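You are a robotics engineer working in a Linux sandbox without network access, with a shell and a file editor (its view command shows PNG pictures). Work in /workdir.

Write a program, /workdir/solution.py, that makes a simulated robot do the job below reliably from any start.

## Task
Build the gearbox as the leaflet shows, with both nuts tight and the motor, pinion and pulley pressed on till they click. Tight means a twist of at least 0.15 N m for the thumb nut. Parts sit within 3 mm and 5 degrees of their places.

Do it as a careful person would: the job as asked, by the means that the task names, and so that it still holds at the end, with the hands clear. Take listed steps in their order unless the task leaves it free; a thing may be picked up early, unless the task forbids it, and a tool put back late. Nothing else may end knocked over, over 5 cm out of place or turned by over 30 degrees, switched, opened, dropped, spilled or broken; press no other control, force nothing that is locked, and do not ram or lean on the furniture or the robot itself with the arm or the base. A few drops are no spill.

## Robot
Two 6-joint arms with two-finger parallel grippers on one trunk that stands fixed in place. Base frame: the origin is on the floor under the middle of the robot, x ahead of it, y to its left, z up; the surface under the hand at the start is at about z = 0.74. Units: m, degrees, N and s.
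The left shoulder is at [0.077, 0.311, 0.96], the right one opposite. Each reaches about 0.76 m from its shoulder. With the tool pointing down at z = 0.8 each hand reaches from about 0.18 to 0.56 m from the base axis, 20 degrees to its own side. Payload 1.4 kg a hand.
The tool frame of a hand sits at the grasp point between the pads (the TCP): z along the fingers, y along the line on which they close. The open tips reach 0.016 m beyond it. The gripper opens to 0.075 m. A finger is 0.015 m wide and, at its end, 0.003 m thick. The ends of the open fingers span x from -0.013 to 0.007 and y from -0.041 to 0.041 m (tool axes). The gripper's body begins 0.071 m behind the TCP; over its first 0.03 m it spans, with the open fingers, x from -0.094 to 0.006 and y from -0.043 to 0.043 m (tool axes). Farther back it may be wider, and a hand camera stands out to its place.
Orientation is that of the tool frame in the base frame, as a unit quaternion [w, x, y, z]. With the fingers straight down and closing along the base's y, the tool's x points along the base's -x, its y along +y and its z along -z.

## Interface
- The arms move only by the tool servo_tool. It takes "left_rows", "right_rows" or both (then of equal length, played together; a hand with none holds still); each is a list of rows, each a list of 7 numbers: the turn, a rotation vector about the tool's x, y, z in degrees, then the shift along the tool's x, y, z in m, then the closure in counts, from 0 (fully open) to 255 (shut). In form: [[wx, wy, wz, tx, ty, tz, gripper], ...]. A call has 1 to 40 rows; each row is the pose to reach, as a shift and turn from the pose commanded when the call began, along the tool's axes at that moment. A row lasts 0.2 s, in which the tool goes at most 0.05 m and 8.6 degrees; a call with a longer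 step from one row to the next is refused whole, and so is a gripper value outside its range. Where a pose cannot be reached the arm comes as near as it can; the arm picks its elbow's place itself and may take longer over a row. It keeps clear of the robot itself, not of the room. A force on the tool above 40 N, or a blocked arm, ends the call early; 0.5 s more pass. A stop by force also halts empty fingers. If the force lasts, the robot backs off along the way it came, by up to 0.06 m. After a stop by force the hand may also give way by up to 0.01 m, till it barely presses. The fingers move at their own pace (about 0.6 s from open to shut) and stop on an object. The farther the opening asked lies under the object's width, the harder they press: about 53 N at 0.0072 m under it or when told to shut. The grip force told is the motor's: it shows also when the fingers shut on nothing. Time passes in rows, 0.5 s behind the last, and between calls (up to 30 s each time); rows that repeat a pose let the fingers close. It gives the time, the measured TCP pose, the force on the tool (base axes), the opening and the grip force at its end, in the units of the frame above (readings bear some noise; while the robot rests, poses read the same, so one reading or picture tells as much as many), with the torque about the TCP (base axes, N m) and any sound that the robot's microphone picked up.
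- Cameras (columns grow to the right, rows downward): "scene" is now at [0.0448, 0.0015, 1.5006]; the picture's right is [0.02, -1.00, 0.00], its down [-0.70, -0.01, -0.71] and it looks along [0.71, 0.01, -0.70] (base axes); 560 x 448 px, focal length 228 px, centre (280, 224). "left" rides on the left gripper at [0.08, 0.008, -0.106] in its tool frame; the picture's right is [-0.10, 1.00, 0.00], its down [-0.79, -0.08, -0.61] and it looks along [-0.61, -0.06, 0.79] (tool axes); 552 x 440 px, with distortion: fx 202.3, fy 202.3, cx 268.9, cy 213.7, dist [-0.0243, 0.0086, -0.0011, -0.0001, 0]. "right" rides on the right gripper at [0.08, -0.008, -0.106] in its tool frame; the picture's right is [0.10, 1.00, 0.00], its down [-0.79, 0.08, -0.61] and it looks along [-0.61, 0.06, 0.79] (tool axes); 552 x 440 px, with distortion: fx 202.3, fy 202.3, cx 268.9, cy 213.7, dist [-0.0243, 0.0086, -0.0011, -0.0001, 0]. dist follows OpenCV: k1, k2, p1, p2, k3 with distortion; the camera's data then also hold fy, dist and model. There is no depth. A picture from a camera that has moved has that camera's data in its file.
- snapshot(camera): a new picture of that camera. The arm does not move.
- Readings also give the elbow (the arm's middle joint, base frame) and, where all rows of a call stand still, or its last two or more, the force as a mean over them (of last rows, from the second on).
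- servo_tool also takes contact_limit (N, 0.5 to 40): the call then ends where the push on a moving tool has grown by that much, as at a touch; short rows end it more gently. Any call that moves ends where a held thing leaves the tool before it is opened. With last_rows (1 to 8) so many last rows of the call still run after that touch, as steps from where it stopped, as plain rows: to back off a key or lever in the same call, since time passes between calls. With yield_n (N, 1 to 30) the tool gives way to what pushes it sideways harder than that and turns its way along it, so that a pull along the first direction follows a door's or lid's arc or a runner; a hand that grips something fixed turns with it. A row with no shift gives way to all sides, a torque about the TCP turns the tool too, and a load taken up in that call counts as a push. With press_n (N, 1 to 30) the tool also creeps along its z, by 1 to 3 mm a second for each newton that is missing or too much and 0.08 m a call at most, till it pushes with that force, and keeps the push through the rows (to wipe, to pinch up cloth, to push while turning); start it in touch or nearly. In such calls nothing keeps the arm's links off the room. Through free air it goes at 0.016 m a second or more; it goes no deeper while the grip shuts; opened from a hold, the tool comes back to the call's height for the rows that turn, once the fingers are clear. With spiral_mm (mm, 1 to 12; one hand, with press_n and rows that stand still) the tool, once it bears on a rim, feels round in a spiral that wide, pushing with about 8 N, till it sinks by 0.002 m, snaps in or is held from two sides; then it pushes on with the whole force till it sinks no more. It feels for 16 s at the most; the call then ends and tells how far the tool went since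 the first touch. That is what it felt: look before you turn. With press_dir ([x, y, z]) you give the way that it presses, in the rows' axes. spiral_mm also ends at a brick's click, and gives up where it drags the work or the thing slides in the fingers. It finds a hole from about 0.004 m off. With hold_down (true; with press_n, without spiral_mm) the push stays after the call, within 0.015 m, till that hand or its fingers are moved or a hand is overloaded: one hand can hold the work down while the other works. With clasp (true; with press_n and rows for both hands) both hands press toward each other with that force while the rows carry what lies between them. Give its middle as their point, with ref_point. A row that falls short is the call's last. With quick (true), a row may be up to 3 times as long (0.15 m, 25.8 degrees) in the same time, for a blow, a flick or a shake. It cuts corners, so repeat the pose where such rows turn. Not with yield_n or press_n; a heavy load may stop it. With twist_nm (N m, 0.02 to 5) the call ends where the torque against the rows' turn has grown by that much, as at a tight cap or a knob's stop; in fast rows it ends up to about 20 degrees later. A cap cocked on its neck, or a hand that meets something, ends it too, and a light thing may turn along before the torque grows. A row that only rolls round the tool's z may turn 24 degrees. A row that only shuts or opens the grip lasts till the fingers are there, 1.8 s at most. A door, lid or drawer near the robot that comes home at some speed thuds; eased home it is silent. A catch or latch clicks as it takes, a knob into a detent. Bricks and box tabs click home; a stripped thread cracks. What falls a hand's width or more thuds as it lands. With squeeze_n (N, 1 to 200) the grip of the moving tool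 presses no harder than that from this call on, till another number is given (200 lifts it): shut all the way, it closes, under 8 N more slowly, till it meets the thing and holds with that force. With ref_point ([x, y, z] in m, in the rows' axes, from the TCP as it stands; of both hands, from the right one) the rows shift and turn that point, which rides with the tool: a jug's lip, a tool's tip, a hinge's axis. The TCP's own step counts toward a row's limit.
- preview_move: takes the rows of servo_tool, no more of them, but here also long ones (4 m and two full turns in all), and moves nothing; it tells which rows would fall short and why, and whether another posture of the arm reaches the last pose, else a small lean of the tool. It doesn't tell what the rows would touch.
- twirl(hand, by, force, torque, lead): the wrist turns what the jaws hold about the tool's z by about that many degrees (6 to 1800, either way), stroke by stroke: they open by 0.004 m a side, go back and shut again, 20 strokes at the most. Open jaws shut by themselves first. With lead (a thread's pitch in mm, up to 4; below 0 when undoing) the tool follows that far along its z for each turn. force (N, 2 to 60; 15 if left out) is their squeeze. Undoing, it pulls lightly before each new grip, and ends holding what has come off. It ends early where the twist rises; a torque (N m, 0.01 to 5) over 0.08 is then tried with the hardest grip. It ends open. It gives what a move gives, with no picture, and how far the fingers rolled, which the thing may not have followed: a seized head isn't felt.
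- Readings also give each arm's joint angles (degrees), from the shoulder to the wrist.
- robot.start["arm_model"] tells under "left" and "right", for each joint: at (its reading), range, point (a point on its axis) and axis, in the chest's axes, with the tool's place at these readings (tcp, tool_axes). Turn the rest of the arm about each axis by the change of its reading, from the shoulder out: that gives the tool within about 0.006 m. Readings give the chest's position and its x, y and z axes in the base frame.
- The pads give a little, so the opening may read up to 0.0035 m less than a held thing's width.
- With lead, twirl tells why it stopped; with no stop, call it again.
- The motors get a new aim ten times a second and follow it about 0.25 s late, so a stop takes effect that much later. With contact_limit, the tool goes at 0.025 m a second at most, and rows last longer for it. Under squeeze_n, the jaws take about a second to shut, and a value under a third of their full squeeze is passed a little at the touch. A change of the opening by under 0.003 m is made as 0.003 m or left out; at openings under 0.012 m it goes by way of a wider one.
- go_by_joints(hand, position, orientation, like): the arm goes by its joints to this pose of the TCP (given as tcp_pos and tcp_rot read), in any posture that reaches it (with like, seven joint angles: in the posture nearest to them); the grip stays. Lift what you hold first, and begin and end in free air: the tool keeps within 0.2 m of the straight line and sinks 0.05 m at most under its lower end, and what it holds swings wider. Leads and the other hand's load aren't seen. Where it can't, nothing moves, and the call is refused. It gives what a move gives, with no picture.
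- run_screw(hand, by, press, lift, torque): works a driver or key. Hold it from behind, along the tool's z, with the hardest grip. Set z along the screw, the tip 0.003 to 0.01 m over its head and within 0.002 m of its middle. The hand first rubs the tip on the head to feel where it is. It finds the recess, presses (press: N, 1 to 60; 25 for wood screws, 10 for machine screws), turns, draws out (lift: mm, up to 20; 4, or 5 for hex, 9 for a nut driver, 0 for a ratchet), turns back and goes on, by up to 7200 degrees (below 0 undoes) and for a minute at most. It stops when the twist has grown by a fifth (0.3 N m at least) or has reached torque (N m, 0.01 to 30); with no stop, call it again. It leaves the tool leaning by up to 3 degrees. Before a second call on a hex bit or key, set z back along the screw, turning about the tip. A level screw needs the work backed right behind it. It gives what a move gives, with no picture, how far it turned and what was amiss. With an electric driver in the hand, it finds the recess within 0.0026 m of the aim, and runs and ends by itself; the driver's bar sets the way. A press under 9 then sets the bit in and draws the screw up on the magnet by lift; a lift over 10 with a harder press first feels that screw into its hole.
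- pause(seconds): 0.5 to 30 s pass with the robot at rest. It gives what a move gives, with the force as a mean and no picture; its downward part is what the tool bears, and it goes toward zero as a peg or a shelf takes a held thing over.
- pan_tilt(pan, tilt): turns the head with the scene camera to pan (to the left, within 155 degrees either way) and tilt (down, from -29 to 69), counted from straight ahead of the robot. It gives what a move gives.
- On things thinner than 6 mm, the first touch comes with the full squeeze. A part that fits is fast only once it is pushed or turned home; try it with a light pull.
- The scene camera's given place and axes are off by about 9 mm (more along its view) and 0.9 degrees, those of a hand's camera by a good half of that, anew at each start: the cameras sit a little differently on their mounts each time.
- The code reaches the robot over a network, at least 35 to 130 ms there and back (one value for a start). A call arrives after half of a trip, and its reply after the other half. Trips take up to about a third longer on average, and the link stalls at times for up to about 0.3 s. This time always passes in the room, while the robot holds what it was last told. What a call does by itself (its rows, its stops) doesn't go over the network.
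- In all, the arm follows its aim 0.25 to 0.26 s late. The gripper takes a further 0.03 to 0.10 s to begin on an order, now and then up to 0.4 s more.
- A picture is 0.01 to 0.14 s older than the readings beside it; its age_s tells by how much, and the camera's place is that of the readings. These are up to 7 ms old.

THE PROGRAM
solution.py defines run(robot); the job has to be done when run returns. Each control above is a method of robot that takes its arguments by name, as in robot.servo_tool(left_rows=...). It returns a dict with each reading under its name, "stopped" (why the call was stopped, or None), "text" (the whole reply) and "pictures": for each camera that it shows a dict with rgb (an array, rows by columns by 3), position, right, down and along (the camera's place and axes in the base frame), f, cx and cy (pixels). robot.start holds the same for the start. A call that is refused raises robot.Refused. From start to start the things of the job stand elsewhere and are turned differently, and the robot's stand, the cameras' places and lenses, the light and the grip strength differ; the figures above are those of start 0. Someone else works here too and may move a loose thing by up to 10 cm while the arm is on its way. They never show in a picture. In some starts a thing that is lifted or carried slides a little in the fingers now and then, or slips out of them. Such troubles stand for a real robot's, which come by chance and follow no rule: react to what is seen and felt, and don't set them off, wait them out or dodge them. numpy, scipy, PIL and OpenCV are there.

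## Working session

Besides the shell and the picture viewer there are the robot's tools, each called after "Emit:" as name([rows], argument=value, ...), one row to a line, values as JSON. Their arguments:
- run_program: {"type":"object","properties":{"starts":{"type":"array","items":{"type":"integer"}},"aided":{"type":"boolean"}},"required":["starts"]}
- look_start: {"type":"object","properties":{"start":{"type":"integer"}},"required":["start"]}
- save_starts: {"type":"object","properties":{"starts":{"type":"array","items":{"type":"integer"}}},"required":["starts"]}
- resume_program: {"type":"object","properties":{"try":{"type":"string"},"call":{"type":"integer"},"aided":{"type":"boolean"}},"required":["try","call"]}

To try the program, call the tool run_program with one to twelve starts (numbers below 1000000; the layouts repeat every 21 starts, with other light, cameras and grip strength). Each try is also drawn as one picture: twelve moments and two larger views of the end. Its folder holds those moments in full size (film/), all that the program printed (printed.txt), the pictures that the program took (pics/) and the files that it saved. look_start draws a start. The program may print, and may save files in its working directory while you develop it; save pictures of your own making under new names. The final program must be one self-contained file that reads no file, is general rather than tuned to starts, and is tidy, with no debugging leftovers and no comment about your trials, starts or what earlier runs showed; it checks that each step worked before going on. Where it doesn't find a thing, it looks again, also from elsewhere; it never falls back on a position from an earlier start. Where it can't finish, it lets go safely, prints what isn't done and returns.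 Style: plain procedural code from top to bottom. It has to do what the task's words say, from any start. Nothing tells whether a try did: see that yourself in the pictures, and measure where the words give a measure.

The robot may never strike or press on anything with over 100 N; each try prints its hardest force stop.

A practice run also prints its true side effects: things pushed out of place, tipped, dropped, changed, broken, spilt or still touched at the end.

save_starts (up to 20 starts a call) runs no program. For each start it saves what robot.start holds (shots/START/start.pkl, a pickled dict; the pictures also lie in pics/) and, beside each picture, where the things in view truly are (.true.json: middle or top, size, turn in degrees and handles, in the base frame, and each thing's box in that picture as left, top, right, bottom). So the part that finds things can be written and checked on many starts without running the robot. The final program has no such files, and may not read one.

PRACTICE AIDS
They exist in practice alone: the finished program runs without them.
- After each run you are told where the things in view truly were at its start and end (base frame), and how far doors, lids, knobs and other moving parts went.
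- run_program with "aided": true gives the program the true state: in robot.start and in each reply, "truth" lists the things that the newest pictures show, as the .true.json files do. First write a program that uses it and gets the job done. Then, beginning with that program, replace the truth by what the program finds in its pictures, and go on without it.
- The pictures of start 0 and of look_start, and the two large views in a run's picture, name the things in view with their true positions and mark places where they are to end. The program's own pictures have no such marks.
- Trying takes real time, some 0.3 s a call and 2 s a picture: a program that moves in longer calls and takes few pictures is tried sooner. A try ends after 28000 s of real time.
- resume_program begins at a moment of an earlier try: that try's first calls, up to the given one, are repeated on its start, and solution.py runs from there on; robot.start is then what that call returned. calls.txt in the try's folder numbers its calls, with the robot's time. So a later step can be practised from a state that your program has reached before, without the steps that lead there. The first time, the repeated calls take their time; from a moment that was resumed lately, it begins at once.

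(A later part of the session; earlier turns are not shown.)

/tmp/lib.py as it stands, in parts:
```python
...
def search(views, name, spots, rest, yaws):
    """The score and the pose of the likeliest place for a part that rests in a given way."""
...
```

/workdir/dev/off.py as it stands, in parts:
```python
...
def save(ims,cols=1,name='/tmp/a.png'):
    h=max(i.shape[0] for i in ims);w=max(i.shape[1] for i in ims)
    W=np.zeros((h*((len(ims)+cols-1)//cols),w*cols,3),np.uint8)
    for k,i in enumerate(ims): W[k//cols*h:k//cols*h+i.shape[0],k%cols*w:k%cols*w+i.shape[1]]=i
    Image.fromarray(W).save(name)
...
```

```bash
cd /workdir; sed -n 255,295p runs/023_start19/calls.txt | tr '\n' ';'; echo; python3 - <<'E'
from PIL import Image
import glob,os
calls=[l.split() for l in open('runs/023_start19/calls.txt')]
snaps=[int(c[0]) for c in calls if c[-1]=='snapshot']
fs=sorted(glob.glob('runs/023_start19/pics/*.png'),key=lambda f:int(os.path.basename(f).split('_')[0]))[3:]
print(len(snaps),len(fs))
sel=[(c,f) for c,f in zip(snaps,fs) if 258<=c<=292][:12];print([(c,os.path.basename(f)) for c,f in sel])
W=Image.new('RGB',(4*480,3*383))
for i,(c,f) in enumerate(sel):
    W.paste(Image.open(f).convert('RGB').rotate(180).resize((480,383),Image.LANCZOS),((i%4)*480,(i//4)*383))
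W.save('/tmp/a.png')
E
```

```text
255 449.6 s servo_tool;256 449.6 s snapshot;257 450.2 s snapshot;258 451.7 s servo_tool;259 453.9 s servo_tool;260 454.0 s snapshot;261 454.5 s snapshot;262 461.6 s servo_tool;263 464.6 s servo_tool;264 464.7 s snapshot;265 465.1 s snapshot;266 468.0 s servo_tool;267 468.0 s snapshot;268 470.1 s servo_tool;269 471.7 s servo_tool;270 473.2 s servo_tool;271 475.0 s servo_tool;272 476.4 s servo_tool;273 478.3 s servo_tool;274 478.4 s snapshot;275 481.0 s servo_tool;276 482.2 s servo_tool;277 484.4 s servo_tool;278 486.2 s servo_tool;279 487.0 s go_by_joints;280 492.3 s servo_tool;281 492.3 s snapshot;282 496.1 s servo_tool;283 496.2 s snapshot;284 500.2 s servo_tool;285 500.3 s snapshot;286 504.2 s servo_tool;287 504.3 s snapshot;288 521.6 s servo_tool;289 525.2 s servo_tool;290 525.2 s snapshot;291 525.8 s snapshot;292 528.6 s servo_tool;293 528.6 s snapshot;294 530.8 s servo_tool;295 532.4 s servo_tool;
179 179
[(260, '295_right.png'), (261, '296_left.png'), (264, '299_right.png'), (265, '300_left.png'), (267, '302_left.png'), (274, '310_left.png'), (281, '317_left.png'), (283, '319_right.png'), (285, '322_left.png'), (287, '324_right.png'), (290, '327_right.png'), (291, '328_left.png')]
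```

View /tmp/a.png

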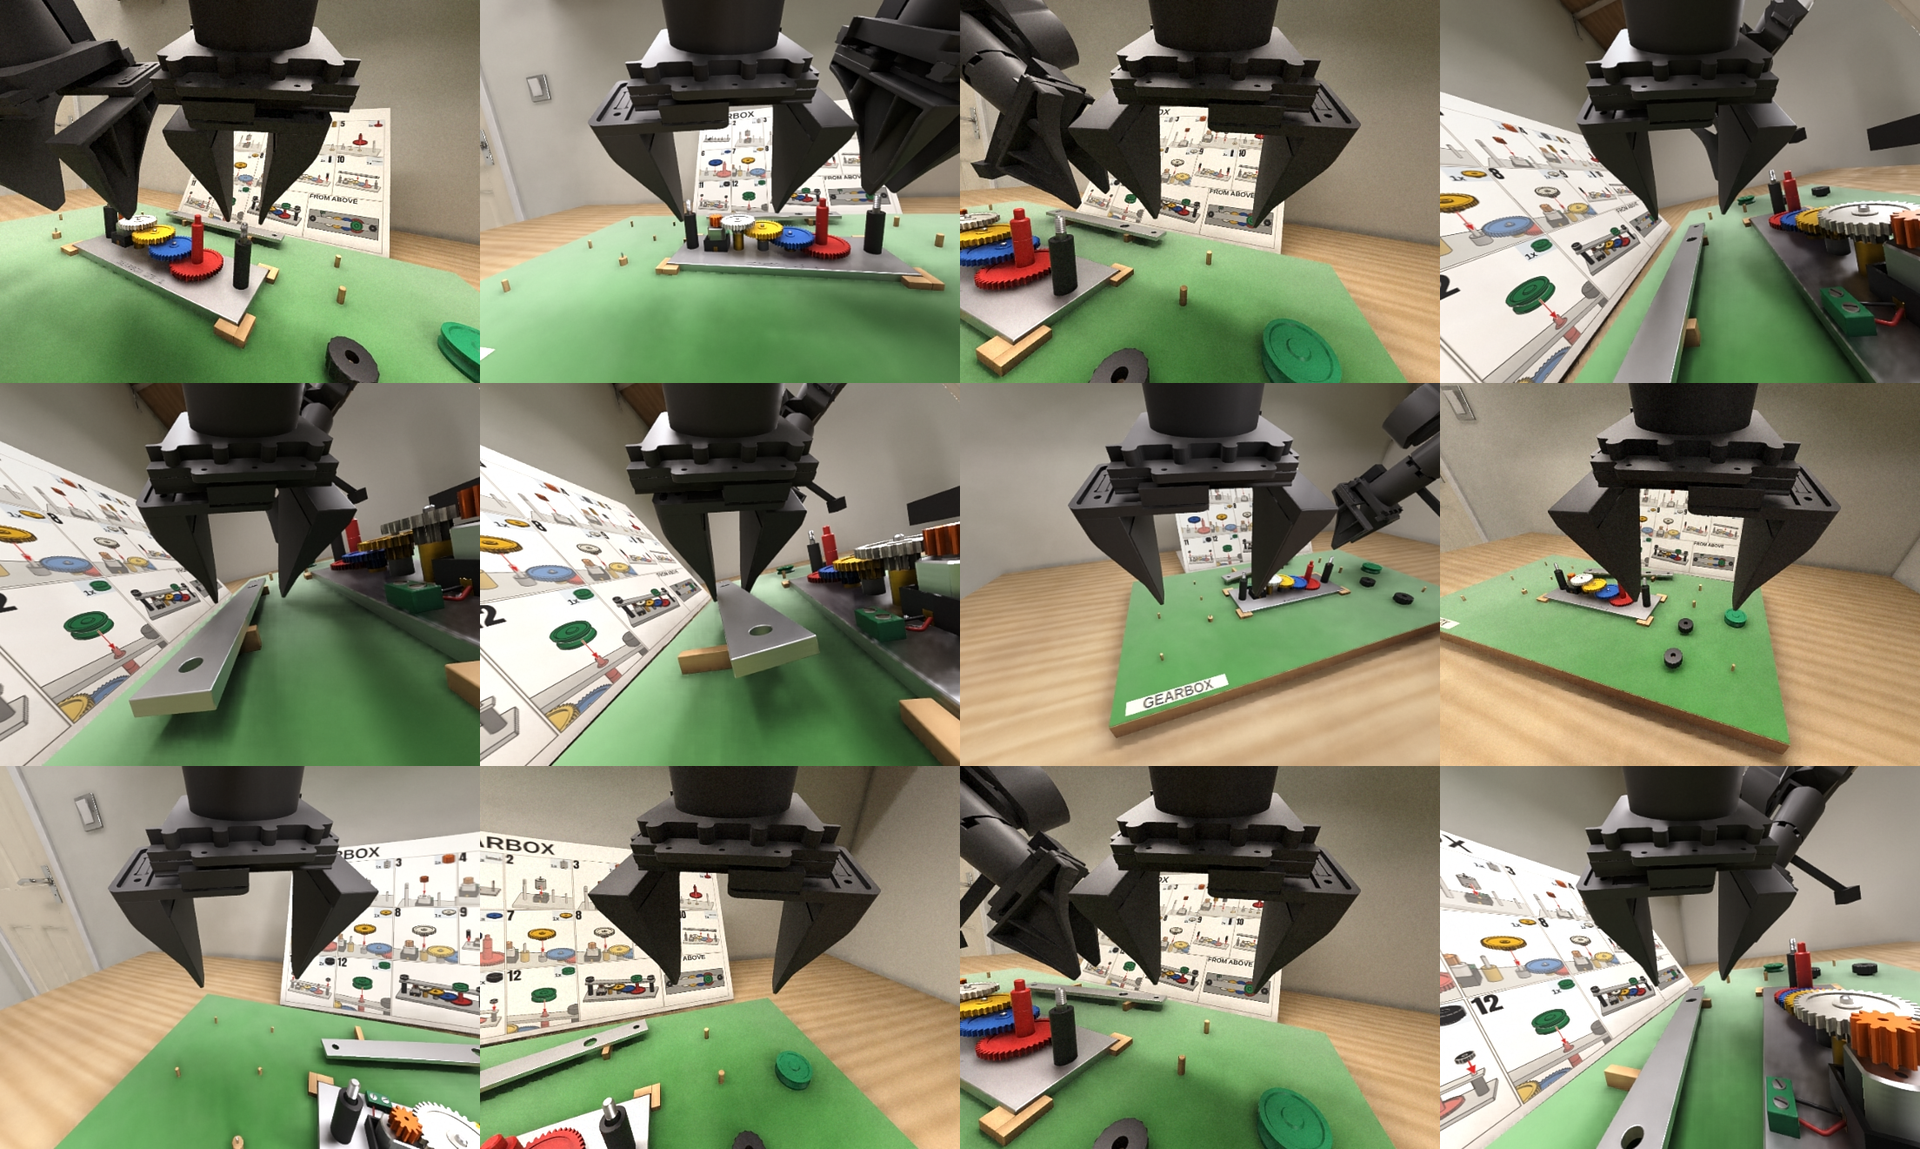

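```bash
cd /workdir; python3 - <<'E'
import re,glob,numpy as np
for f in sorted(glob.glob('runs/01[4-6]*/dev.txt')+glob.glob('runs/02[0-4]*/dev.txt')):
    t=open(f).read()
    for p in re.split(r'(?m)^(?=.*=====)',t):
        m=re.search(r'===== bridge (\w+) tilt (\d+) (\S+) (\S+) (\w+)',p)
        if not m: continue
        pk=re.search(r'pick \[([^\]]*)\] off \[([^\]]*)\]',p);g=re.search(r'\] gap (\S+) (\S+)',p)
        h=re.search(r'held .*?\] \[([^\]]*)\] tilt \[([^\]]*)\].*in hand \[([^\]]*)\] (\S+) (err.*)?',p)
        print(f.split('/')[1],m.group(1)[0],m.group(2),'%.0f'%float(m.group(3)),'off',pk and ' '.join(pk.group(2).split()),'gap',g and g.group(1)[:4],'| tilt',h and ' '.join(h.group(2).split()),'| inhand',h and ' '.join(h.group(3).split()),'|',len(re.findall('wiggle',p)),re.findall('FAILURE (.*)',p))
E
```

```text
014_start14 r 51 90 off 1.03 0.28 2.38 gap 20.5 | tilt 0.75 0.5 | inhand 5.48 1.12 14.43 | 0 []
014_start17 l 48 -90 off -1.15 -0.07 0.74 gap 21.1 | tilt 0.5 -0.32 | inhand 5.48 -0.91 13.78 | 0 []
014_start22 l 48 -90 off 0.77 -0.8 0.33 gap 21.0 | tilt 0.64 -0.6 | inhand 5.49 -0.95 13.18 | 0 []
014_start24 r 48 90 off 1.25 0.47 1.05 gap 20.8 | tilt -1.08 0.06 | inhand 4.76 0.84 15.25 | 0 []
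014_start27 r 49 90 off 3.79 0.55 1.51 gap 20.5 | tilt 0.44 0.61 | inhand 5.73 1.09 13.85 | 0 []
014_start31 l 49 -90 off 0.15 0.29 1.31 gap 20.9 | tilt 0.35 -0.38 | inhand 4.75 -1.09 14.27 | 1 []
015_start21 r 47 90 off None gap None | tilt None | inhand None | 0 ['the pictures do not match the bench ']
015_start21 r 47 90 off None gap None | tilt None | inhand None | 0 ['the pictures do not match the bench ']
015_start21 r 47 90 off None gap None | tilt None | inhand None | 0 ['the pictures do not match the bench ']
015_start21 r 47 90 off None gap None | tilt None | inhand None | 0 ['the pictures do not match the bench ']
015_start21 r 47 90 off None gap None | tilt None | inhand None | 0 ['the pictures do not match the bench ']
015_start21 r 47 90 off None gap None | tilt None | inhand None | 0 ['the pictures do not match the bench ']
015_start21 r 47 90 off None gap None | tilt None | inhand None | 0 ['the pictures do not match the bench ']
015_start21 r 47 90 off None gap None | tilt None | inhand None | 0 ['the bridge is not where it was ']
015_start21 r 48 90 off -0.36 -0.21 -0.65 gap 20.9 | tilt -1.27 0.06 | inhand 4.21 1.04 14.97 | 3 []
015_start23 r 49 90 off 1.11 0.13 1.01 gap 20.6 | tilt 1.12 0.58 | inhand 5.32 0.93 14.22 | 1 []
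015_start25 l 48 -90 off -0.22 -0.56 0.68 gap 20.9 | tilt 0.48 -0.07 | inhand 5.38 -0.94 13.56 | 1 []
015_start28 l 47 -90 off 0.94 -0.81 -0.41 gap 21.1 | tilt 0.38 -0.59 | inhand 5.5 -0.68 14.35 | 0 []
015_start29 l 48 -90 off -0.15 0.16 1.14 gap 21.0 | tilt 0.51 -0.42 | inhand 5.06 -0.85 14.72 | 3 []
015_start30 l 48 -90 off 0.17 -1.41 0.78 gap 21.0 | tilt 0.48 -0.32 | inhand 5.49 -0.92 13.2 | 0 []
015_start32 l 48 -90 off -0.59 0.1 -0.26 gap 20.9 | tilt 0.25 -0.56 | inhand 4.45 -0.91 13.97 | 0 []
015_start33 l 49 -90 off 0.43 -0.17 1.03 gap 20.9 | tilt 0.41 -0.35 | inhand 5.32 -0.99 13.76 | 0 []
015_start34 l 48 -90 off 0.81 0.15 0.37 gap 20.8 | tilt 0.92 -0.37 | inhand 4.2 -0.91 14.02 | 0 []
015_start35 r 51 90 off 3.61 1.95 2.41 gap 20.7 | tilt None | inhand None | 0 ['the bridge has slipped out ']
015_start35 l 51 -90 off 2.62 -0.4 2.38 gap 4.3 | tilt None | inhand None | 0 ['the fingers missed the bridge ']
015_start35 r 42 59 off 0.2 1.16 3.01 gap 0.0 | tilt None | inhand None | 0 ['the fingers missed the bridge ']
015_start35 r 42 30 off 2.13 2.07 3.34 gap 0.0 | tilt None | inhand None | 0 ['the fingers missed the bridge ']
015_start35 r 52 75 off -0.45 1.6 1.23 gap 0.0 | tilt None | inhand None | 0 ['the fingers missed the bridge ']
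015_start35 r 52 63 off None gap None | tilt None | inhand None | 0 ['the bridge is not where it was ']
015_start35 r 46 90 off -1.58 -2.21 1.63 gap 20.2 | tilt -0.19 1.03 | inhand -10.7 0.4 37.92 | 0 ['the bridge has slipped out ']
015_start35 r 45 90 off None gap None | tilt None | inhand None | 0 ['the bridge is not where it was ']
015_start48 r 51 90 off 2.08 0.14 1.75 gap 20.5 | tilt 0.42 0.52 | inhand 6.19 1.15 13.26 | 0 []
016_start21 r 47 90 off None gap None | tilt None | inhand None | 0 ['the right arm was stopped (stopped in row 5 (right hand): the force on the tool passed its limit at 40 N (the readings are from after the stop); the commanded pose is now the measured one) ']
016_start21 l 49 -90 off None gap None | tilt None | inhand None | 0 ['the right arm was stopped (stopped in row 5 (right hand): the force on the tool passed its limit at 40 N (the readings are from after the stop); the commanded pose is now the measured one) ']
016_start21 l 49 -90 off None gap None | tilt None | inhand None | 0 ['the right arm was stopped (stopped in row 5 (right hand): the force on the tool passed its limit at 40 N (the readings are from after the stop); the commanded pose is now the measured one) ']
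016_start21 r 48 90 off 2.96 -0.27 -0.86 gap 21.3 | tilt 0.18 0.05 | inhand 1.61 0.92 15.47 | 1 []
016_start26 r 49 90 off -0.65 -0.35 -1.9 gap 20.9 | tilt 0.52 0.73 | inhand 4.35 0.98 13.63 | 0 []
016_start32 l 48 -90 off 1.31 -0.47 -1.38 gap 21.1 | tilt 0.64 -0.7 | inhand 4.52 -0.89 12.66 | 0 []
016_start34 l 48 -90 off 1.58 -1.3 0.95 gap 20.8 | tilt 0.68 -0.42 | inhand 5.7 -0.92 14.15 | 0 []
016_start35 l 51 -90 off 2.8 -0.59 -1.6 gap 20.2 | tilt None | inhand None | 0 ['the bridge has slipped out ']
016_start35 l 49 -90 off 1.08 -0.76 -0.35 gap 20.7 | tilt -0.05 -0.54 | inhand 5.76 -1.1 13.71 | 1 ['the bridge has slipped out ']
016_start35 l 45 -90 off None gap None | tilt None | inhand None | 0 ['the pictures do not match the bench ']
016_start35 l 45 -90 off None gap None | tilt None | inhand None | 0 ['the pictures do not match the bench ']
016_start35 l 45 -90 off None gap None | tilt None | inhand None | 0 ['the pictures do not match the bench ']
016_start35 l 45 -90 off None gap None | tilt None | inhand None | 0 ['the pictures do not match the bench ']
016_start35 l 45 -90 off None gap None | tilt None | inhand None | 0 ['the pictures do not match the bench ']
016_start35 l 45 -90 off None gap None | tilt None | inhand None | 0 ['the pictures do not match the bench ']
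016_start35 l 45 -90 off None gap None | tilt None | inhand None | 0 ['the pictures do not match the bench ']
016_start35 l 45 -90 off None gap None | tilt None | inhand None | 0 ['the pictures do not match the bench ']
016_start35 l 45 -90 off None gap None | tilt None | inhand None | 0 ['the pictures do not match the bench ']
016_start35 l 45 -90 off None gap None | tilt None | inhand None | 0 ['the pictures do not match the bench ']
016_start36 l 47 -90 off -0.57 -0.73 -0.32 gap 21.1 | tilt 0.51 -0.57 | inhand 4.6 -0.74 13.05 | 0 []
016_start48 r 49 90 off -0.22 0.86 -1.09 gap 20.7 | tilt 0.55 0.64 | inhand 4.69 1. 13.22 | 1 []
020_start21 r 48 76 off 1.52 -0.85 -0.62 gap 21.3 | tilt -1.06 -0.22 | inhand -16.57 -0.1 30.91 | 1 []
020_start35 r 49 70 off 0.92 -1.26 0.83 gap 20.7 | tilt -1.76 0.44 | inhand -7.35 0.68 31.76 | 1 []
020_start37 l 48 -70 off -1. -0.41 -0.39 gap 20.9 | tilt -1.15 0.28 | inhand -15.44 -0.12 35.14 | 0 []
020_start38 l 48 -70 off -1.01 0.17 0.03 gap 21.2 | tilt -0.32 -0.54 | inhand -15.26 0.11 35.51 | 2 []
020_start38 l 48 -90 off -0.26 -0.37 -0.05 gap 20.9 | tilt 0.36 -0.18 | inhand 3.58 -0.04 13.3 | 2 []
020_start38 l 48 -90 off -0.77 0.59 -0.57 gap 21.2 | tilt 0.11 -0.01 | inhand 1.65 -0.13 14.87 | 2 []
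020_start44 r 49 76 off -0.93 1.68 0.9 gap 20.9 | tilt -0.63 0.64 | inhand -9.21 0.75 35. | 2 []
020_start47 r 49 76 off 1.66 0.23 1.04 gap 21.1 | tilt -0.37 0.35 | inhand -11.15 0.27 36.04 | 0 []
020_start48 r 49 70 off 0.94 0.08 1.09 gap 21.5 | tilt -0.34 0.87 | inhand -11.86 0.26 35.76 | 0 []
020_start52 l 49 -70 off 0.99 0.43 0.45 gap 21.1 | tilt -1.42 -0.81 | inhand -8.25 -0.49 35.48 | 6 []
021_start1 l 49 -70 off 1.01 -0.44 -0.17 gap 21.0 | tilt -0.33 -1.39 | inhand 10.58 -0.41 9.97 | 0 []
021_start12 l 49 -76 off 1.18 0.94 0.6 gap 21.1 | tilt -0.89 -1.03 | inhand -12.56 -0.26 35.9 | 0 []
021_start13 l 48 -70 off -0.34 0.56 -0.92 gap 21.0 | tilt -2.42 -1.39 | inhand -13.19 -0.24 32.69 | 0 []
021_start15 l 48 -76 off -0.15 -1.04 0.34 gap 21.1 | tilt -2.05 -0.8 | inhand -14.08 -0.31 33.93 | 0 []
021_start35 l 50 -70 off -0.71 0.35 0.71 gap 21.1 | tilt -0.19 -0.97 | inhand 6.44 -0.66 17.73 | 0 []
021_start37 l 49 -76 off 1.11 -0.71 0.96 gap 21.0 | tilt -1.61 -1. | inhand -10.51 -0.34 34.87 | 0 []
021_start38 l 49 -76 off 0.74 -0.49 0.68 gap 20.9 | tilt -1.86 -0.9 | inhand -12.34 -0.37 34.2 | 0 []
021_start4 l 49 -70 off 0.71 0.15 -0.62 gap 20.8 | tilt -3.06 -1.69 | inhand 5.4 -0.3 14.96 | 0 []
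021_start52 l 50 -70 off -0.37 -1.6 1.09 gap 3.8 | tilt None | inhand None | 0 []
021_start6 r 49 76 off -0.75 0.48 1.12 gap 21.1 | tilt -0.18 0.59 | inhand -13. 0.35 34.72 | 0 []
021_start7 l 49 -76 off 1.53 -0.16 0.13 gap 21.1 | tilt 0.08 -1.59 | inhand 4.84 -0.65 14.86 | 0 []
021_start9 l 48 -70 off 0.05 0.29 0.41 gap 20.9 | tilt -0.38 -0.09 | inhand -13.86 -0.22 30.83 | 0 []
022_start35 r 49 76 off -1.26 -0.96 0.4 gap 21.1 | tilt -7.79 1.72 | inhand -12.62 -0.08 35.77 | 0 []
022_start37 l 49 -76 off -0.73 -1.39 1.19 gap 21.1 | tilt -1.61 -0.25 | inhand 4.67 -0.39 16.53 | 0 []
022_start52 l 49 -76 off 0.77 -1.54 0.58 gap 21.3 | tilt 0.02 -0.69 | inhand -10.2 -0.14 32.97 | 0 []
022_start54 l 49 -76 off 1.4 -0.55 1.02 gap 21.0 | tilt -3. -1.09 | inhand -13.25 -0.29 36.26 | 0 []
022_start56 l 49 -76 off 7.33 -2. 2.48 gap 21.5 | tilt -0.55 -0.49 | inhand -12.51 -0.42 30.5 | 0 []
022_start63 r 49 76 off 0.7 0.07 0.71 gap 21.1 | tilt -2.01 0.93 | inhand -12.92 0.41 33.86 | 0 []
022_start65 r 49 76 off -1.61 0.84 0.54 gap 21.1 | tilt -0.85 0.5 | inhand -13.28 0.22 32.17 | 0 []
022_start68 r 49 76 off 0.58 1.38 0.65 gap 21.5 | tilt -1.01 0.78 | inhand -9.65 0.57 33.46 | 0 []
022_start69 r 49 76 off 0.22 1.74 0.81 gap 20.9 | tilt -2.68 1.06 | inhand -9.51 0.85 35.33 | 0 []
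022_start73 l 49 -76 off 0.05 -0.2 0.59 gap 21.0 | tilt -1.73 -0.8 | inhand -12.31 -0.19 34.38 | 0 []
022_start77 r 49 76 off 1.29 0.69 0.26 gap 21.1 | tilt -0.65 0.79 | inhand -11.69 0.38 33.12 | 0 []
022_start94 l 49 -76 off 0.54 0.27 0.44 gap 20.8 | tilt -2.69 -0.85 | inhand -11.86 -0.36 35.12 | 0 []
024_start19 l 49 -76 off -0.68 0.2 -0.58 gap 20.8 | tilt 0.04 -0.78 | inhand 3.06 0.09 12.94 | 1 []
024_start55 l 48 -76 off -0.58 -0.49 0.24 gap 21.3 | tilt 0.76 -0.8 | inhand -13.54 -0.65 30.79 | 1 []
```

```bash
cd /workdir; cat /tmp/snap.txt | grep 028_; pkill -f snap.py; cp -r src dev/src_029; python3 dev/final.py /workdir/solution.py; cp solution.py dev/final_029.py; diff dev/final_023.py solution.py; awk 'length>110' solution.py | wc -l; md5sum solution.py
```

```text
028_start14 138 166 167
028_start55 161 186 187
028_start37 176 211 212
028_start26 156 190 191
unused globals {'run'}
UNDEFINED move {'step'}
2141 lines
208c208
<     "motor": dict(width=15, low=16, y=POCKET, seat=8, entry=21),
---
>     "motor": dict(width=15, low=18, y=POCKET, seat=8, entry=21),
854a855
>     """Calls a control and takes in its reply. A push fit snaps when it takes and pops when it parts."""
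861a863
>     snap, pop = (str(reply.get("heard")).rfind(sound) for sound in ("snap", "pop"))
863c865,866
<         PARTS[held]["fast"] |= held in PRESSED and "snap" in str(reply.get("heard"))
---
>         if held in PRESSED and snap != pop:
>             PARTS[held]["fast"] = snap > pop
1814c1817
<     PARTS[name].update(tried=True, fast=PARTS[name]["fast"] and seated(name))
---
>     PARTS[name]["tried"] = True
1840a1844
>     PARTS[name]["fast"] = False
1985a1990
>     part["fast"] = False
2052c2057,2059
<     return known(name) and seated(name) and (PARTS[name]["fast"] or name not in PRESSED + NUTS)
---
>     """Whether a part is home. A click tells that better than its height in a picture does."""
>     placed = known(name) and (on_its_pin(name) if name in PRESSED else seated(name))
>     return placed and (PARTS[name]["fast"] or name not in PRESSED + NUTS)
2059a2067,2069
>     if not known(name) and PARTS[name]["tried"]:
>         # On its pin a part may show too badly to be found; there the fingers will tell.
>         put_in_mind(name, lifted(seat_of(name), 2) @ yawed(90 * (name == "motor")))
0
6c22b9b6903c6e7fa0390b2cf7f520e6  solution.py
```

Emit:
run_program(starts=[86,89,50,51,53,75,57,58,59,76,84,119])

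```text
start 86: the program ran to its end; ended at 1116 s after 578 calls; force stops 0; side effects: none; picture: runs/029_start86/film.png
truly, at the start (base frame, m): white double gear middle [0.547, 0.27, 0.772], turned -90.0 degrees; yellow double gear middle [0.629, 0.27, 0.772], turned -90.0 degrees; blue double gear middle [0.465, 0.27, 0.772], turned -90.0 degrees; red output gear middle [0.465, -0.22, 0.79], turned -90.0 degrees; long spacer middle [0.575, 0.19, 0.774], turned -90.0 degrees; short spacer middle [0.635, 0.19, 0.77], turned -90.0 degrees; pillar sleeve middle [0.575, -0.145, 0.785], turned -90.0 degrees; pillar sleeve middle [0.635, -0.145, 0.785], turned -90.0 degrees; bridge bar middle [0.65, 0.028, 0.777], turned -90.0 degrees; gearbox motor middle [0.455, 0.19, 0.782], turned -90.0 degrees; pinion gear middle [0.515, 0.19, 0.778], turned -90.0 degrees; thumb nut middle [0.455, -0.145, 0.772], turned -90.0 degrees; thumb nut middle [0.515, -0.145, 0.772], turned -90.0 degrees; output pulley middle [0.56, -0.22, 0.771], turned -90.0 degrees
truly, at the end (base frame, m): white double gear middle [0.545, 0.066, 0.799], turned -140.0 degrees; yellow double gear middle [0.545, 0.04, 0.791], turned -140.0 degrees; blue double gear middle [0.545, 0.012, 0.783], turned -101.0 degrees; red output gear middle [0.545, -0.018, 0.802], turned -89.0 degrees; long spacer middle [0.545, 0.066, 0.782], turned -39.0 degrees; short spacer middle [0.545, 0.04, 0.778], turned -90.0 degrees; pillar sleeve middle [0.546, 0.12, 0.793], turned -98.0 degrees; pillar sleeve middle [0.544, -0.065, 0.793], turned -91.0 degrees; bridge bar middle [0.544, 0.028, 0.815], turned -90.0 degrees; gearbox motor middle [0.545, 0.09, 0.79], turned -90.0 degrees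; thumb nut middle [0.544, -0.065, 0.825], turned -125.0 degrees; thumb nut middle [0.545, 0.12, 0.825], turned -100.0 degrees; output pulley middle [0.545, -0.018, 0.825], turned -60.0 degrees; gearbox plate middle [0.545, 0.028, 0.797], turned -90.0 degrees; gearbox board middle [0.55, 0.025, 0.759], turned -90.0 degrees
The gearbox is built.

start 89: the program ran to its end; ended at 1112 s after 588 calls; force stops 0; side effects: none; picture: runs/029_start89/film.png
truly, at the start (base frame, m): white double gear middle [0.547, 0.27, 0.772], turned -90.0 degrees; yellow double gear middle [0.629, 0.27, 0.772], turned -90.0 degrees; blue double gear middle [0.465, 0.27, 0.772], turned -90.0 degrees; red output gear middle [0.465, -0.22, 0.79], turned -90.0 degrees; long spacer middle [0.575, 0.19, 0.774], turned -90.0 degrees; short spacer middle [0.635, 0.19, 0.77], turned -90.0 degrees; pillar sleeve middle [0.575, -0.145, 0.785], turned -90.0 degrees; pillar sleeve middle [0.635, -0.145, 0.785], turned -90.0 degrees; bridge bar middle [0.65, 0.028, 0.777], turned -90.0 degrees; gearbox motor middle [0.455, 0.19, 0.782], turned -90.0 degrees; pinion gear middle [0.515, 0.19, 0.778], turned -90.0 degrees; thumb nut middle [0.455, -0.145, 0.772], turned -90.0 degrees; thumb nut middle [0.515, -0.145, 0.772], turned -90.0 degrees; output pulley middle [0.56, -0.22, 0.771], turned -90.0 degrees
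truly, at the end (base frame, m): white double gear middle [0.545, 0.066, 0.799], turned -140.0 degrees; yellow double gear middle [0.545, 0.04, 0.791], turned -141.0 degrees; blue double gear middle [0.545, 0.012, 0.783], turned -101.0 degrees; red output gear middle [0.544, -0.018, 0.802], turned -90.0 degrees; long spacer middle [0.545, 0.066, 0.782], turned -36.0 degrees; short spacer middle [0.545, 0.04, 0.778], turned -89.0 degrees; pillar sleeve middle [0.545, 0.12, 0.793], turned -95.0 degrees; pillar sleeve middle [0.544, -0.065, 0.793], turned -82.0 degrees; bridge bar middle [0.545, 0.028, 0.815], turned -90.0 degrees; gearbox motor middle [0.545, 0.09, 0.79], turned -91.0 degrees; thumb nut middle [0.544, -0.065, 0.825], turned -131.0 degrees; thumb nut middle [0.545, 0.12, 0.825], turned -95.0 degrees; output pulley middle [0.544, -0.018, 0.825], turned -60.0 degrees; gearbox plate middle [0.545, 0.027, 0.797], turned -90.0 degrees; gearbox board middle [0.55, 0.025, 0.759], turned -90.0 degrees
The gearbox is built.

start 50: the program ran to its end; ended at 1095 s after 593 calls; force stops 0; side effects: none; picture: runs/029_start50/film.png
truly, at the start (base frame, m): white double gear middle [0.547, 0.27, 0.772], turned -90.0 degrees; yellow double gear middle [0.629, 0.27, 0.772], turned -90.0 degrees; blue double gear middle [0.465, 0.27, 0.772], turned -90.0 degrees; red output gear middle [0.465, -0.22, 0.79], turned -90.0 degrees; pillar sleeve middle [0.575, -0.145, 0.785], turned -90.0 degrees; pillar sleeve middle [0.635, -0.145, 0.785], turned -90.0 degrees; bridge bar middle [0.65, 0.028, 0.777], turned -90.0 degrees; gearbox motor middle [0.455, 0.19, 0.782], turned -90.0 degrees; pinion gear middle [0.515, 0.19, 0.778],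 turned -90.0 degrees; thumb nut middle [0.455, -0.145, 0.772], turned -90.0 degrees; thumb nut middle [0.515, -0.145, 0.772], turned -90.0 degrees; output pulley middle [0.56, -0.22, 0.771], turned -90.0 degrees; gearbox plate middle [0.545, 0.028, 0.797], turned -90.0 degrees; gearbox board middle [0.55, 0.025, 0.759], turned -90.0 degrees
truly, at the end (base frame, m): white double gear middle [0.545, 0.066, 0.799], turned -141.0 degrees; yellow double gear middle [0.545, 0.04, 0.791], turned -141.0 degrees; blue double gear middle [0.545, 0.012, 0.783], turned -100.0 degrees; red output gear middle [0.545, -0.018, 0.802], turned -91.0 degrees; long spacer middle [0.545, 0.066, 0.782], turned -148.0 degrees; short spacer middle [0.545, 0.04, 0.778], turned -88.0 degrees; pillar sleeve middle [0.545, 0.12, 0.793], turned -94.0 degrees; pillar sleeve middle [0.544, -0.065, 0.793], turned -93.0 degrees; bridge bar middle [0.544, 0.027, 0.815], turned -90.0 degrees; gearbox motor middle [0.545, 0.09, 0.79], turned -90.0 degrees; thumb nut middle [0.544, -0.065, 0.825], turned -127.0 degrees; thumb nut middle [0.545, 0.12, 0.825], turned -102.0 degrees; output pulley middle [0.545, -0.018, 0.825], turned -60.0 degrees; gearbox plate middle [0.545, 0.028, 0.797], turned -90.0 degrees; gearbox board middle [0.55, 0.025, 0.759], turned -90.0 degrees
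The gearbox is built.

start 51: the program ran to its end; ended at 1109 s after 623 calls; force stops 0; side effects: none; picture: runs/029_start51/film.png
truly, at the start (base frame, m): white double gear middle [0.547, 0.27, 0.772], turned -90.0 degrees; yellow double gear middle [0.629, 0.27, 0.772], turned -90.0 degrees; blue double gear middle [0.465, 0.27, 0.772], turned -90.0 degrees; red output gear middle [0.465, -0.22, 0.79], turned -90.0 degrees; long spacer middle [0.575, 0.19, 0.774], turned -90.0 degrees; short spacer middle [0.635, 0.19, 0.77], turned -90.0 degrees; pillar sleeve middle [0.575, -0.145, 0.785], turned -90.0 degrees; pillar sleeve middle [0.635, -0.145, 0.785], turned -90.0 degrees; bridge bar middle [0.65, 0.027, 0.777], turned -90.0 degrees; gearbox motor middle [0.455, 0.19, 0.782], turned -90.0 degrees; pinion gear middle [0.515, 0.19, 0.778], turned -90.0 degrees; thumb nut middle [0.455, -0.145, 0.772], turned -90.0 degrees; thumb nut middle [0.515, -0.145, 0.772], turned -90.0 degrees; output pulley middle [0.56, -0.22, 0.771], turned -90.0 degrees
truly, at the end (base frame, m): white double gear middle [0.545, 0.066, 0.799], turned -141.0 degrees; yellow double gear middle [0.545, 0.04, 0.791], turned -151.0 degrees; blue double gear middle [0.545, 0.012, 0.783], turned -101.0 degrees; red output gear middle [0.545, -0.018, 0.802], turned -90.0 degrees; long spacer middle [0.545, 0.066, 0.782], turned -148.0 degrees; short spacer middle [0.545, 0.04, 0.778], turned -89.0 degrees; pillar sleeve middle [0.546, 0.12, 0.793], turned -99.0 degrees; pillar sleeve middle [0.544, -0.065, 0.793], turned -91.0 degrees; bridge bar middle [0.545, 0.027, 0.815], turned -91.0 degrees; gearbox motor middle [0.545, 0.09, 0.79], turned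 -91.0 degrees; pinion gear middle [0.545, 0.09, 0.805], turned -100.0 degrees; thumb nut middle [0.544, -0.065, 0.825], turned -130.0 degrees; thumb nut middle [0.545, 0.12, 0.825], turned -98.0 degrees; output pulley middle [0.545, -0.018, 0.825], turned -70.0 degrees; gearbox plate middle [0.545, 0.027, 0.797], turned -90.0 degrees; gearbox board middle [0.55, 0.025, 0.759], turned -90.0 degrees
The gearbox is built.

start 53: the program ran to its end; ended at 1102 s after 567 calls; force stops 0; side effects: none; picture: runs/029_start53/film.png
truly, at the start (base frame, m): white double gear middle [0.547, 0.27, 0.772], turned -90.0 degrees; yellow double gear middle [0.629, 0.27, 0.772], turned -90.0 degrees; blue double gear middle [0.465, 0.27, 0.772], turned -90.0 degrees; red output gear middle [0.465, -0.22, 0.79], turned -90.0 degrees; long spacer middle [0.575, 0.19, 0.774], turned -90.0 degrees; short spacer middle [0.635, 0.19, 0.77], turned -90.0 degrees; pillar sleeve middle [0.575, -0.145, 0.785], turned -90.0 degrees; pillar sleeve middle [0.635, -0.145, 0.785], turned -90.0 degrees; bridge bar middle [0.65, 0.027, 0.777], turned -90.0 degrees; gearbox motor middle [0.455, 0.19, 0.782], turned -90.0 degrees; pinion gear middle [0.515, 0.19, 0.778], turned -90.0 degrees; thumb nut middle [0.455, -0.145, 0.772], turned -90.0 degrees; thumb nut middle [0.515, -0.145, 0.772], turned -90.0 degrees; output pulley middle [0.56, -0.22, 0.771], turned -90.0 degrees
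truly, at the end (base frame, m): white double gear middle [0.545, 0.066, 0.799], turned -139.0 degrees; yellow double gear middle [0.545, 0.04, 0.791], turned -140.0 degrees; blue double gear middle [0.545, 0.012, 0.783], turned -100.0 degrees; red output gear middle [0.545, -0.018, 0.802], turned -89.0 degrees; long spacer middle [0.545, 0.066, 0.782], turned -149.0 degrees; short spacer middle [0.545, 0.039, 0.778], turned -87.0 degrees; pillar sleeve middle [0.545, 0.12, 0.793], turned -98.0 degrees; pillar sleeve middle [0.544, -0.065, 0.793], turned -92.0 degrees; bridge bar middle [0.544, 0.027, 0.815], turned -90.0 degrees; gearbox motor middle [0.545, 0.09, 0.79], turned -91.0 degrees; pinion gear middle [0.545, 0.09, 0.805], turned -100.0 degrees; thumb nut middle [0.544, -0.065, 0.825], turned -132.0 degrees; thumb nut middle [0.546, 0.12, 0.825], turned -109.0 degrees; output pulley middle [0.545, -0.018, 0.825], turned -71.0 degrees; gearbox plate middle [0.545, 0.027, 0.797], turned -90.0 degrees; gearbox board middle [0.55, 0.025, 0.759], turned -90.0 degrees
The gearbox is built.

start 75: the program ran to its end; ended at 1172 s after 618 calls; force stops 0; side effects: none; picture: runs/029_start75/film.png
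truly, at the start (base frame, m): white double gear middle [0.547, 0.27, 0.772], turned -90.0 degrees; yellow double gear middle [0.629, 0.27, 0.772], turned -90.0 degrees; blue double gear middle [0.465, 0.27, 0.772], turned -90.0 degrees; red output gear middle [0.465, -0.22, 0.79], turned -90.0 degrees; long spacer middle [0.575, 0.19, 0.774], turned -90.0 degrees; short spacer middle [0.635, 0.19, 0.77], turned -90.0 degrees; pillar sleeve middle [0.575, -0.145, 0.785], turned -90.0 degrees; pillar sleeve middle [0.635, -0.145, 0.785], turned -90.0 degrees; bridge bar middle [0.65, 0.028, 0.777], turned -90.0 degrees; gearbox motor middle [0.455, 0.19, 0.782], turned -90.0 degrees; pinion gear middle [0.515, 0.19, 0.778], turned -90.0 degrees; thumb nut middle [0.455, -0.145, 0.772], turned -90.0 degrees; thumb nut middle [0.515, -0.145, 0.772], turned -90.0 degrees; output pulley middle [0.56, -0.22, 0.771], turned -90.0 degrees
truly, at the end (base frame, m): white double gear middle [0.545, 0.066, 0.799], turned -141.0 degrees; yellow double gear middle [0.545, 0.04, 0.791], turned -141.0 degrees; blue double gear middle [0.545, 0.012, 0.783], turned -100.0 degrees; red output gear middle [0.545, -0.018, 0.802], turned -100.0 degrees; long spacer middle [0.545, 0.066, 0.782], turned -149.0 degrees; short spacer middle [0.545, 0.04, 0.778], turned -89.0 degrees; pillar sleeve middle [0.546, 0.12, 0.793], turned -95.0 degrees; pillar sleeve middle [0.545, -0.065, 0.793], turned -93.0 degrees; bridge bar middle [0.545, 0.027, 0.815], turned -90.0 degrees; gearbox motor middle [0.545, 0.09, 0.79], turned -90.0 degrees; pinion gear middle [0.545, 0.09, 0.805], turned -99.0 degrees; thumb nut middle [0.545, -0.065, 0.825], turned -125.0 degrees; thumb nut middle [0.546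, 0.12, 0.825], turned -97.0 degrees; output pulley middle [0.545, -0.018, 0.825], turned -70.0 degrees; gearbox plate middle [0.545, 0.028, 0.797], turned -90.0 degrees; gearbox board middle [0.55, 0.025, 0.759], turned -90.0 degrees
The gearbox is built.

start 57: the program ran to its end; ended at 1075 s after 583 calls; force stops 0; side effects: none; picture: runs/029_start57/film.png
truly, at the start (base frame, m): white double gear middle [0.547, 0.27, 0.772], turned -90.0 degrees; yellow double gear middle [0.629, 0.27, 0.772], turned -90.0 degrees; blue double gear middle [0.465, 0.27, 0.772], turned -90.0 degrees; red output gear middle [0.465, -0.22, 0.79], turned -90.0 degrees; long spacer middle [0.575, 0.19, 0.774], turned -90.0 degrees; short spacer middle [0.635, 0.19, 0.77], turned -90.0 degrees; pillar sleeve middle [0.575, -0.145, 0.785], turned -90.0 degrees; pillar sleeve middle [0.635, -0.145, 0.785], turned -90.0 degrees; bridge bar middle [0.65, 0.027, 0.777], turned -90.0 degrees; gearbox motor middle [0.455, 0.19, 0.782], turned -90.0 degrees; pinion gear middle [0.515, 0.19, 0.778], turned -90.0 degrees; thumb nut middle [0.455, -0.145, 0.772], turned -90.0 degrees; thumb nut middle [0.515, -0.145, 0.772], turned -90.0 degrees; output pulley middle [0.56, -0.22, 0.771], turned -90.0 degrees
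truly, at the end (base frame, m): white double gear middle [0.545, 0.066, 0.799], turned -150.0 degrees; yellow double gear middle [0.545, 0.04, 0.791], turned -150.0 degrees; blue double gear middle [0.545, 0.012, 0.783], turned -102.0 degrees; red output gear middle [0.544, -0.018, 0.802], turned -90.0 degrees; long spacer middle [0.545, 0.066, 0.782], turned -149.0 degrees; short spacer middle [0.545, 0.04, 0.778], turned -88.0 degrees; pillar sleeve middle [0.545, 0.12, 0.793], turned -89.0 degrees; pillar sleeve middle [0.544, -0.065, 0.793], turned -90.0 degrees; bridge bar middle [0.544, 0.028, 0.815], turned -90.0 degrees; gearbox motor middle [0.545, 0.09, 0.79], turned -91.0 degrees; pinion gear middle [0.545, 0.09, 0.805], turned -99.0 degrees; thumb nut middle [0.544, -0.065, 0.825], turned -126.0 degrees; thumb nut middle [0.545, 0.12, 0.825], turned -98.0 degrees; output pulley middle [0.544, -0.018, 0.825], turned -60.0 degrees; gearbox plate middle [0.545, 0.027, 0.797], turned -90.0 degrees; gearbox board middle [0.55, 0.025, 0.759], turned -90.0 degrees
The gearbox is built.

start 58: the program ran to its end; ended at 1160 s after 616 calls; force stops 0; side effects: none; picture: runs/029_start58/film.png
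truly, at the start (base frame, m): white double gear middle [0.547, 0.27, 0.772], turned -90.0 degrees; yellow double gear middle [0.629, 0.27, 0.772], turned -90.0 degrees; blue double gear middle [0.465, 0.27, 0.772], turned -90.0 degrees; red output gear middle [0.465, -0.22, 0.79], turned -90.0 degrees; long spacer middle [0.575, 0.19, 0.774], turned -90.0 degrees; pillar sleeve middle [0.575, -0.145, 0.785], turned -90.0 degrees; pillar sleeve middle [0.635, -0.145, 0.785], turned -90.0 degrees; bridge bar middle [0.65, 0.028, 0.777], turned -90.0 degrees; gearbox motor middle [0.455, 0.19, 0.782], turned -90.0 degrees; pinion gear middle [0.515, 0.19, 0.778], turned -90.0 degrees; thumb nut middle [0.455, -0.145, 0.772], turned -90.0 degrees; thumb nut middle [0.515, -0.145, 0.772], turned -90.0 degrees; output pulley middle [0.56, -0.22, 0.771], turned -90.0 degrees; gearbox plate middle [0.545, 0.028, 0.797], turned -90.0 degrees; gearbox board middle [0.55, 0.025, 0.759], turned -90.0 degrees
truly, at the end (base frame, m): white double gear middle [0.545, 0.066, 0.799], turned -141.0 degrees; yellow double gear middle [0.545, 0.04, 0.791], turned -142.0 degrees; blue double gear middle [0.545, 0.012, 0.783], turned -101.0 degrees; red output gear middle [0.545, -0.018, 0.802], turned -90.0 degrees; long spacer middle [0.545, 0.066, 0.782], turned -154.0 degrees; short spacer middle [0.545, 0.04, 0.778], turned -92.0 degrees; pillar sleeve middle [0.546, 0.12, 0.793], turned -94.0 degrees; pillar sleeve middle [0.544, -0.065, 0.793], turned -91.0 degrees; bridge bar middle [0.544, 0.028, 0.815], turned -90.0 degrees; gearbox motor middle [0.545, 0.09, 0.79], turned -91.0 degrees; pinion gear middle [0.545, 0.09, 0.805], turned -99.0 degrees; thumb nut middle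 [0.545, 0.12, 0.825], turned -105.0 degrees; thumb nut middle [0.544, -0.065, 0.825], turned -126.0 degrees; output pulley middle [0.545, -0.018, 0.825], turned -60.0 degrees; gearbox plate middle [0.545, 0.027, 0.797], turned -90.0 degrees; gearbox board middle [0.55, 0.025, 0.759], turned -90.0 degrees
The gearbox is built.

start 59: the program ran to its end; ended at 1070 s after 582 calls; force stops 0; side effects: none; picture: runs/029_start59/film.png
truly, at the start (base frame, m): white double gear middle [0.547, 0.27, 0.772], turned -90.0 degrees; yellow double gear middle [0.629, 0.27, 0.772], turned -90.0 degrees; blue double gear middle [0.465, 0.27, 0.772], turned -90.0 degrees; red output gear middle [0.465, -0.22, 0.79], turned -90.0 degrees; long spacer middle [0.575, 0.19, 0.774], turned -90.0 degrees; short spacer middle [0.635, 0.19, 0.77], turned -90.0 degrees; pillar sleeve middle [0.575, -0.145, 0.785], turned -90.0 degrees; pillar sleeve middle [0.635, -0.145, 0.785], turned -90.0 degrees; bridge bar middle [0.65, 0.027, 0.777], turned -90.0 degrees; gearbox motor middle [0.455, 0.19, 0.782], turned -90.0 degrees; pinion gear middle [0.515, 0.19, 0.778], turned -90.0 degrees; thumb nut middle [0.455, -0.145, 0.772], turned -90.0 degrees; thumb nut middle [0.515, -0.145, 0.772], turned -90.0 degrees; output pulley middle [0.56, -0.22, 0.771], turned -90.0 degrees
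truly, at the end (base frame, m): white double gear middle [0.545, 0.066, 0.799], turned -141.0 degrees; yellow double gear middle [0.545, 0.04, 0.791], turned -140.0 degrees; blue double gear middle [0.545, 0.012, 0.783], turned -101.0 degrees; red output gear middle [0.544, -0.018, 0.802], turned -90.0 degrees; long spacer middle [0.545, 0.066, 0.782], turned -150.0 degrees; short spacer middle [0.545, 0.04, 0.778], turned -89.0 degrees; pillar sleeve middle [0.545, 0.12, 0.793], turned -97.0 degrees; pillar sleeve middle [0.544, -0.065, 0.793], turned -92.0 degrees; bridge bar middle [0.544, 0.027, 0.815], turned -90.0 degrees; gearbox motor middle [0.545, 0.09, 0.79], turned -91.0 degrees; thumb nut middle [0.544, -0.065, 0.825], turned -130.0 degrees; thumb nut middle [0.545, 0.12, 0.825], turned -102.0 degrees; output pulley middle [0.544, -0.018, 0.825], turned -70.0 degrees; gearbox plate middle [0.545, 0.027, 0.797], turned -90.0 degrees; gearbox board middle [0.55, 0.025, 0.759], turned -90.0 degrees
The gearbox is built.

start 76: the program ran to its end; ended at 1165 s after 643 calls; force stops 0; side effects: none; picture: runs/029_start76/film.png
truly, at the start (base frame, m): white double gear middle [0.547, 0.27, 0.772], turned -90.0 degrees; yellow double gear middle [0.629, 0.27, 0.772], turned -90.0 degrees; blue double gear middle [0.465, 0.27, 0.772], turned -90.0 degrees; red output gear middle [0.465, -0.22, 0.79], turned -90.0 degrees; long spacer middle [0.575, 0.19, 0.774], turned -90.0 degrees; short spacer middle [0.635, 0.19, 0.77], turned -90.0 degrees; pillar sleeve middle [0.575, -0.145, 0.785], turned -90.0 degrees; pillar sleeve middle [0.635, -0.145, 0.785], turned -90.0 degrees; bridge bar middle [0.65, 0.027, 0.777],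 turned -90.0 degrees; gearbox motor middle [0.455, 0.19, 0.782], turned -90.0 degrees; pinion gear middle [0.515, 0.19, 0.778], turned -90.0 degrees; thumb nut middle [0.455, -0.145, 0.772], turned -90.0 degrees; thumb nut middle [0.515, -0.145, 0.772], turned -90.0 degrees; output pulley middle [0.56, -0.22, 0.771], turned -90.0 degrees
truly, at the end (base frame, m): white double gear middle [0.545, 0.065, 0.799], turned -141.0 degrees; yellow double gear middle [0.545, 0.039, 0.791], turned -141.0 degrees; blue double gear middle [0.545, 0.011, 0.783], turned -101.0 degrees; red output gear middle [0.544, -0.019, 0.802], turned -90.0 degrees; long spacer middle [0.545, 0.065, 0.782], turned -149.0 degrees; short spacer middle [0.545, 0.039, 0.778], turned -88.0 degrees; pillar sleeve middle [0.545, 0.119, 0.793], turned -98.0 degrees; pillar sleeve middle [0.544, -0.066, 0.793], turned -91.0 degrees; bridge bar middle [0.544, 0.027, 0.815], turned -90.0 degrees; gearbox motor middle [0.545, 0.089, 0.79], turned -90.0 degrees; pinion gear middle [0.545, 0.089, 0.805], turned -97.0 degrees; thumb nut middle [0.544, -0.066, 0.825], turned -131.0 degrees; thumb nut middle [0.545, 0.119, 0.825], turned -108.0 degrees; output pulley middle [0.544, -0.019, 0.825], turned -70.0 degrees; gearbox plate middle [0.545, 0.027, 0.797], turned -90.0 degrees; gearbox board middle [0.55, 0.025, 0.759], turned -90.0 degrees
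The gearbox is built.

start 84: the program ran to its end; ended at 1133 s after 598 calls; force stops 0; side effects: none; picture: runs/029_start84/film.png
truly, at the start (base frame, m): white double gear middle [0.547, 0.27, 0.772], turned -90.0 degrees; yellow double gear middle [0.629, 0.27, 0.772], turned -90.0 degrees; blue double gear middle [0.465, 0.27, 0.772], turned -90.0 degrees; red output gear middle [0.465, -0.22, 0.79], turned -90.0 degrees; long spacer middle [0.575, 0.19, 0.774], turned -90.0 degrees; short spacer middle [0.635, 0.19, 0.77], turned -90.0 degrees; pillar sleeve middle [0.575, -0.145, 0.785], turned -90.0 degrees; pillar sleeve middle [0.635, -0.145, 0.785], turned -90.0 degrees; bridge bar middle [0.65, 0.028, 0.777], turned -90.0 degrees; gearbox motor middle [0.455, 0.19, 0.782], turned -90.0 degrees; pinion gear middle [0.515, 0.19, 0.778], turned -90.0 degrees; thumb nut middle [0.455, -0.145, 0.772], turned -90.0 degrees; thumb nut middle [0.515, -0.145, 0.772], turned -90.0 degrees; output pulley middle [0.56, -0.22, 0.771], turned -90.0 degrees
truly, at the end (base frame, m): white double gear middle [0.545, 0.066, 0.799], turned -141.0 degrees; yellow double gear middle [0.545, 0.04, 0.791], turned -141.0 degrees; blue double gear middle [0.545, 0.012, 0.783], turned -101.0 degrees; red output gear middle [0.544, -0.018, 0.802], turned -90.0 degrees; long spacer middle [0.545, 0.066, 0.782], turned -149.0 degrees; short spacer middle [0.545, 0.04, 0.778], turned -89.0 degrees; pillar sleeve middle [0.545, 0.12, 0.793], turned -97.0 degrees; pillar sleeve middle [0.544, -0.065, 0.793], turned -79.0 degrees; bridge bar middle [0.544, 0.027, 0.815], turned -90.0 degrees; gearbox motor middle [0.545, 0.09, 0.79], turned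 -90.0 degrees; pinion gear middle [0.545, 0.09, 0.805], turned -100.0 degrees; thumb nut middle [0.544, -0.065, 0.825], turned -125.0 degrees; thumb nut middle [0.545, 0.12, 0.825], turned -102.0 degrees; output pulley middle [0.544, -0.018, 0.825], turned -60.0 degrees; gearbox plate middle [0.545, 0.027, 0.797], turned -90.0 degrees; gearbox board middle [0.55, 0.025, 0.759], turned -90.0 degrees
The gearbox is built.

start 119: the program ran to its end; ended at 1094 s after 610 calls; force stops 0; side effects: none; picture: runs/029_start119/film.png
truly, at the start (base frame, m): white double gear middle [0.547, 0.27, 0.772], turned -90.0 degrees; yellow double gear middle [0.629, 0.27, 0.772], turned -90.0 degrees; blue double gear middle [0.465, 0.27, 0.772], turned -90.0 degrees; red output gear middle [0.465, -0.22, 0.79], turned -90.0 degrees; long spacer middle [0.575, 0.19, 0.774], turned -90.0 degrees; pillar sleeve middle [0.575, -0.145, 0.785], turned -90.0 degrees; pillar sleeve middle [0.635, -0.145, 0.785], turned -90.0 degrees; bridge bar middle [0.65, 0.027, 0.777], turned -90.0 degrees; gearbox motor middle [0.455, 0.19, 0.782], turned -90.0 degrees; pinion gear middle [0.515, 0.19, 0.778], turned -90.0 degrees; thumb nut middle [0.455, -0.145, 0.772], turned -90.0 degrees; thumb nut middle [0.515, -0.145, 0.772], turned -90.0 degrees; output pulley middle [0.56, -0.22, 0.771], turned -90.0 degrees; gearbox plate middle [0.545, 0.028, 0.797], turned -90.0 degrees; gearbox board middle [0.55, 0.025, 0.759], turned -90.0 degrees
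truly, at the end (base frame, m): white double gear middle [0.545, 0.066, 0.799], turned -141.0 degrees; yellow double gear middle [0.545, 0.04, 0.791], turned -141.0 degrees; blue double gear middle [0.545, 0.012, 0.783], turned -102.0 degrees; red output gear middle [0.545, -0.018, 0.802], turned -90.0 degrees; long spacer middle [0.545, 0.066, 0.782], turned -40.0 degrees; short spacer middle [0.545, 0.04, 0.778], turned -89.0 degrees; pillar sleeve middle [0.546, 0.12, 0.793], turned -97.0 degrees; pillar sleeve middle [0.544, -0.065, 0.793], turned -91.0 degrees; bridge bar middle [0.545, 0.027, 0.815], turned -91.0 degrees; gearbox motor middle [0.545, 0.09, 0.79], turned -91.0 degrees; pinion gear middle [0.545, 0.09, 0.805], turned -100.0 degrees; thumb nut middle [0.544, -0.065, 0.825], turned -125.0 degrees; thumb nut middle [0.545, 0.12, 0.825], turned -99.0 degrees; output pulley middle [0.545, -0.018, 0.825], turned -70.0 degrees; gearbox plate middle [0.545, 0.027, 0.797], turned -90.0 degrees; gearbox board middle [0.55, 0.025, 0.759], turned -90.0 degrees
The gearbox is built.
```

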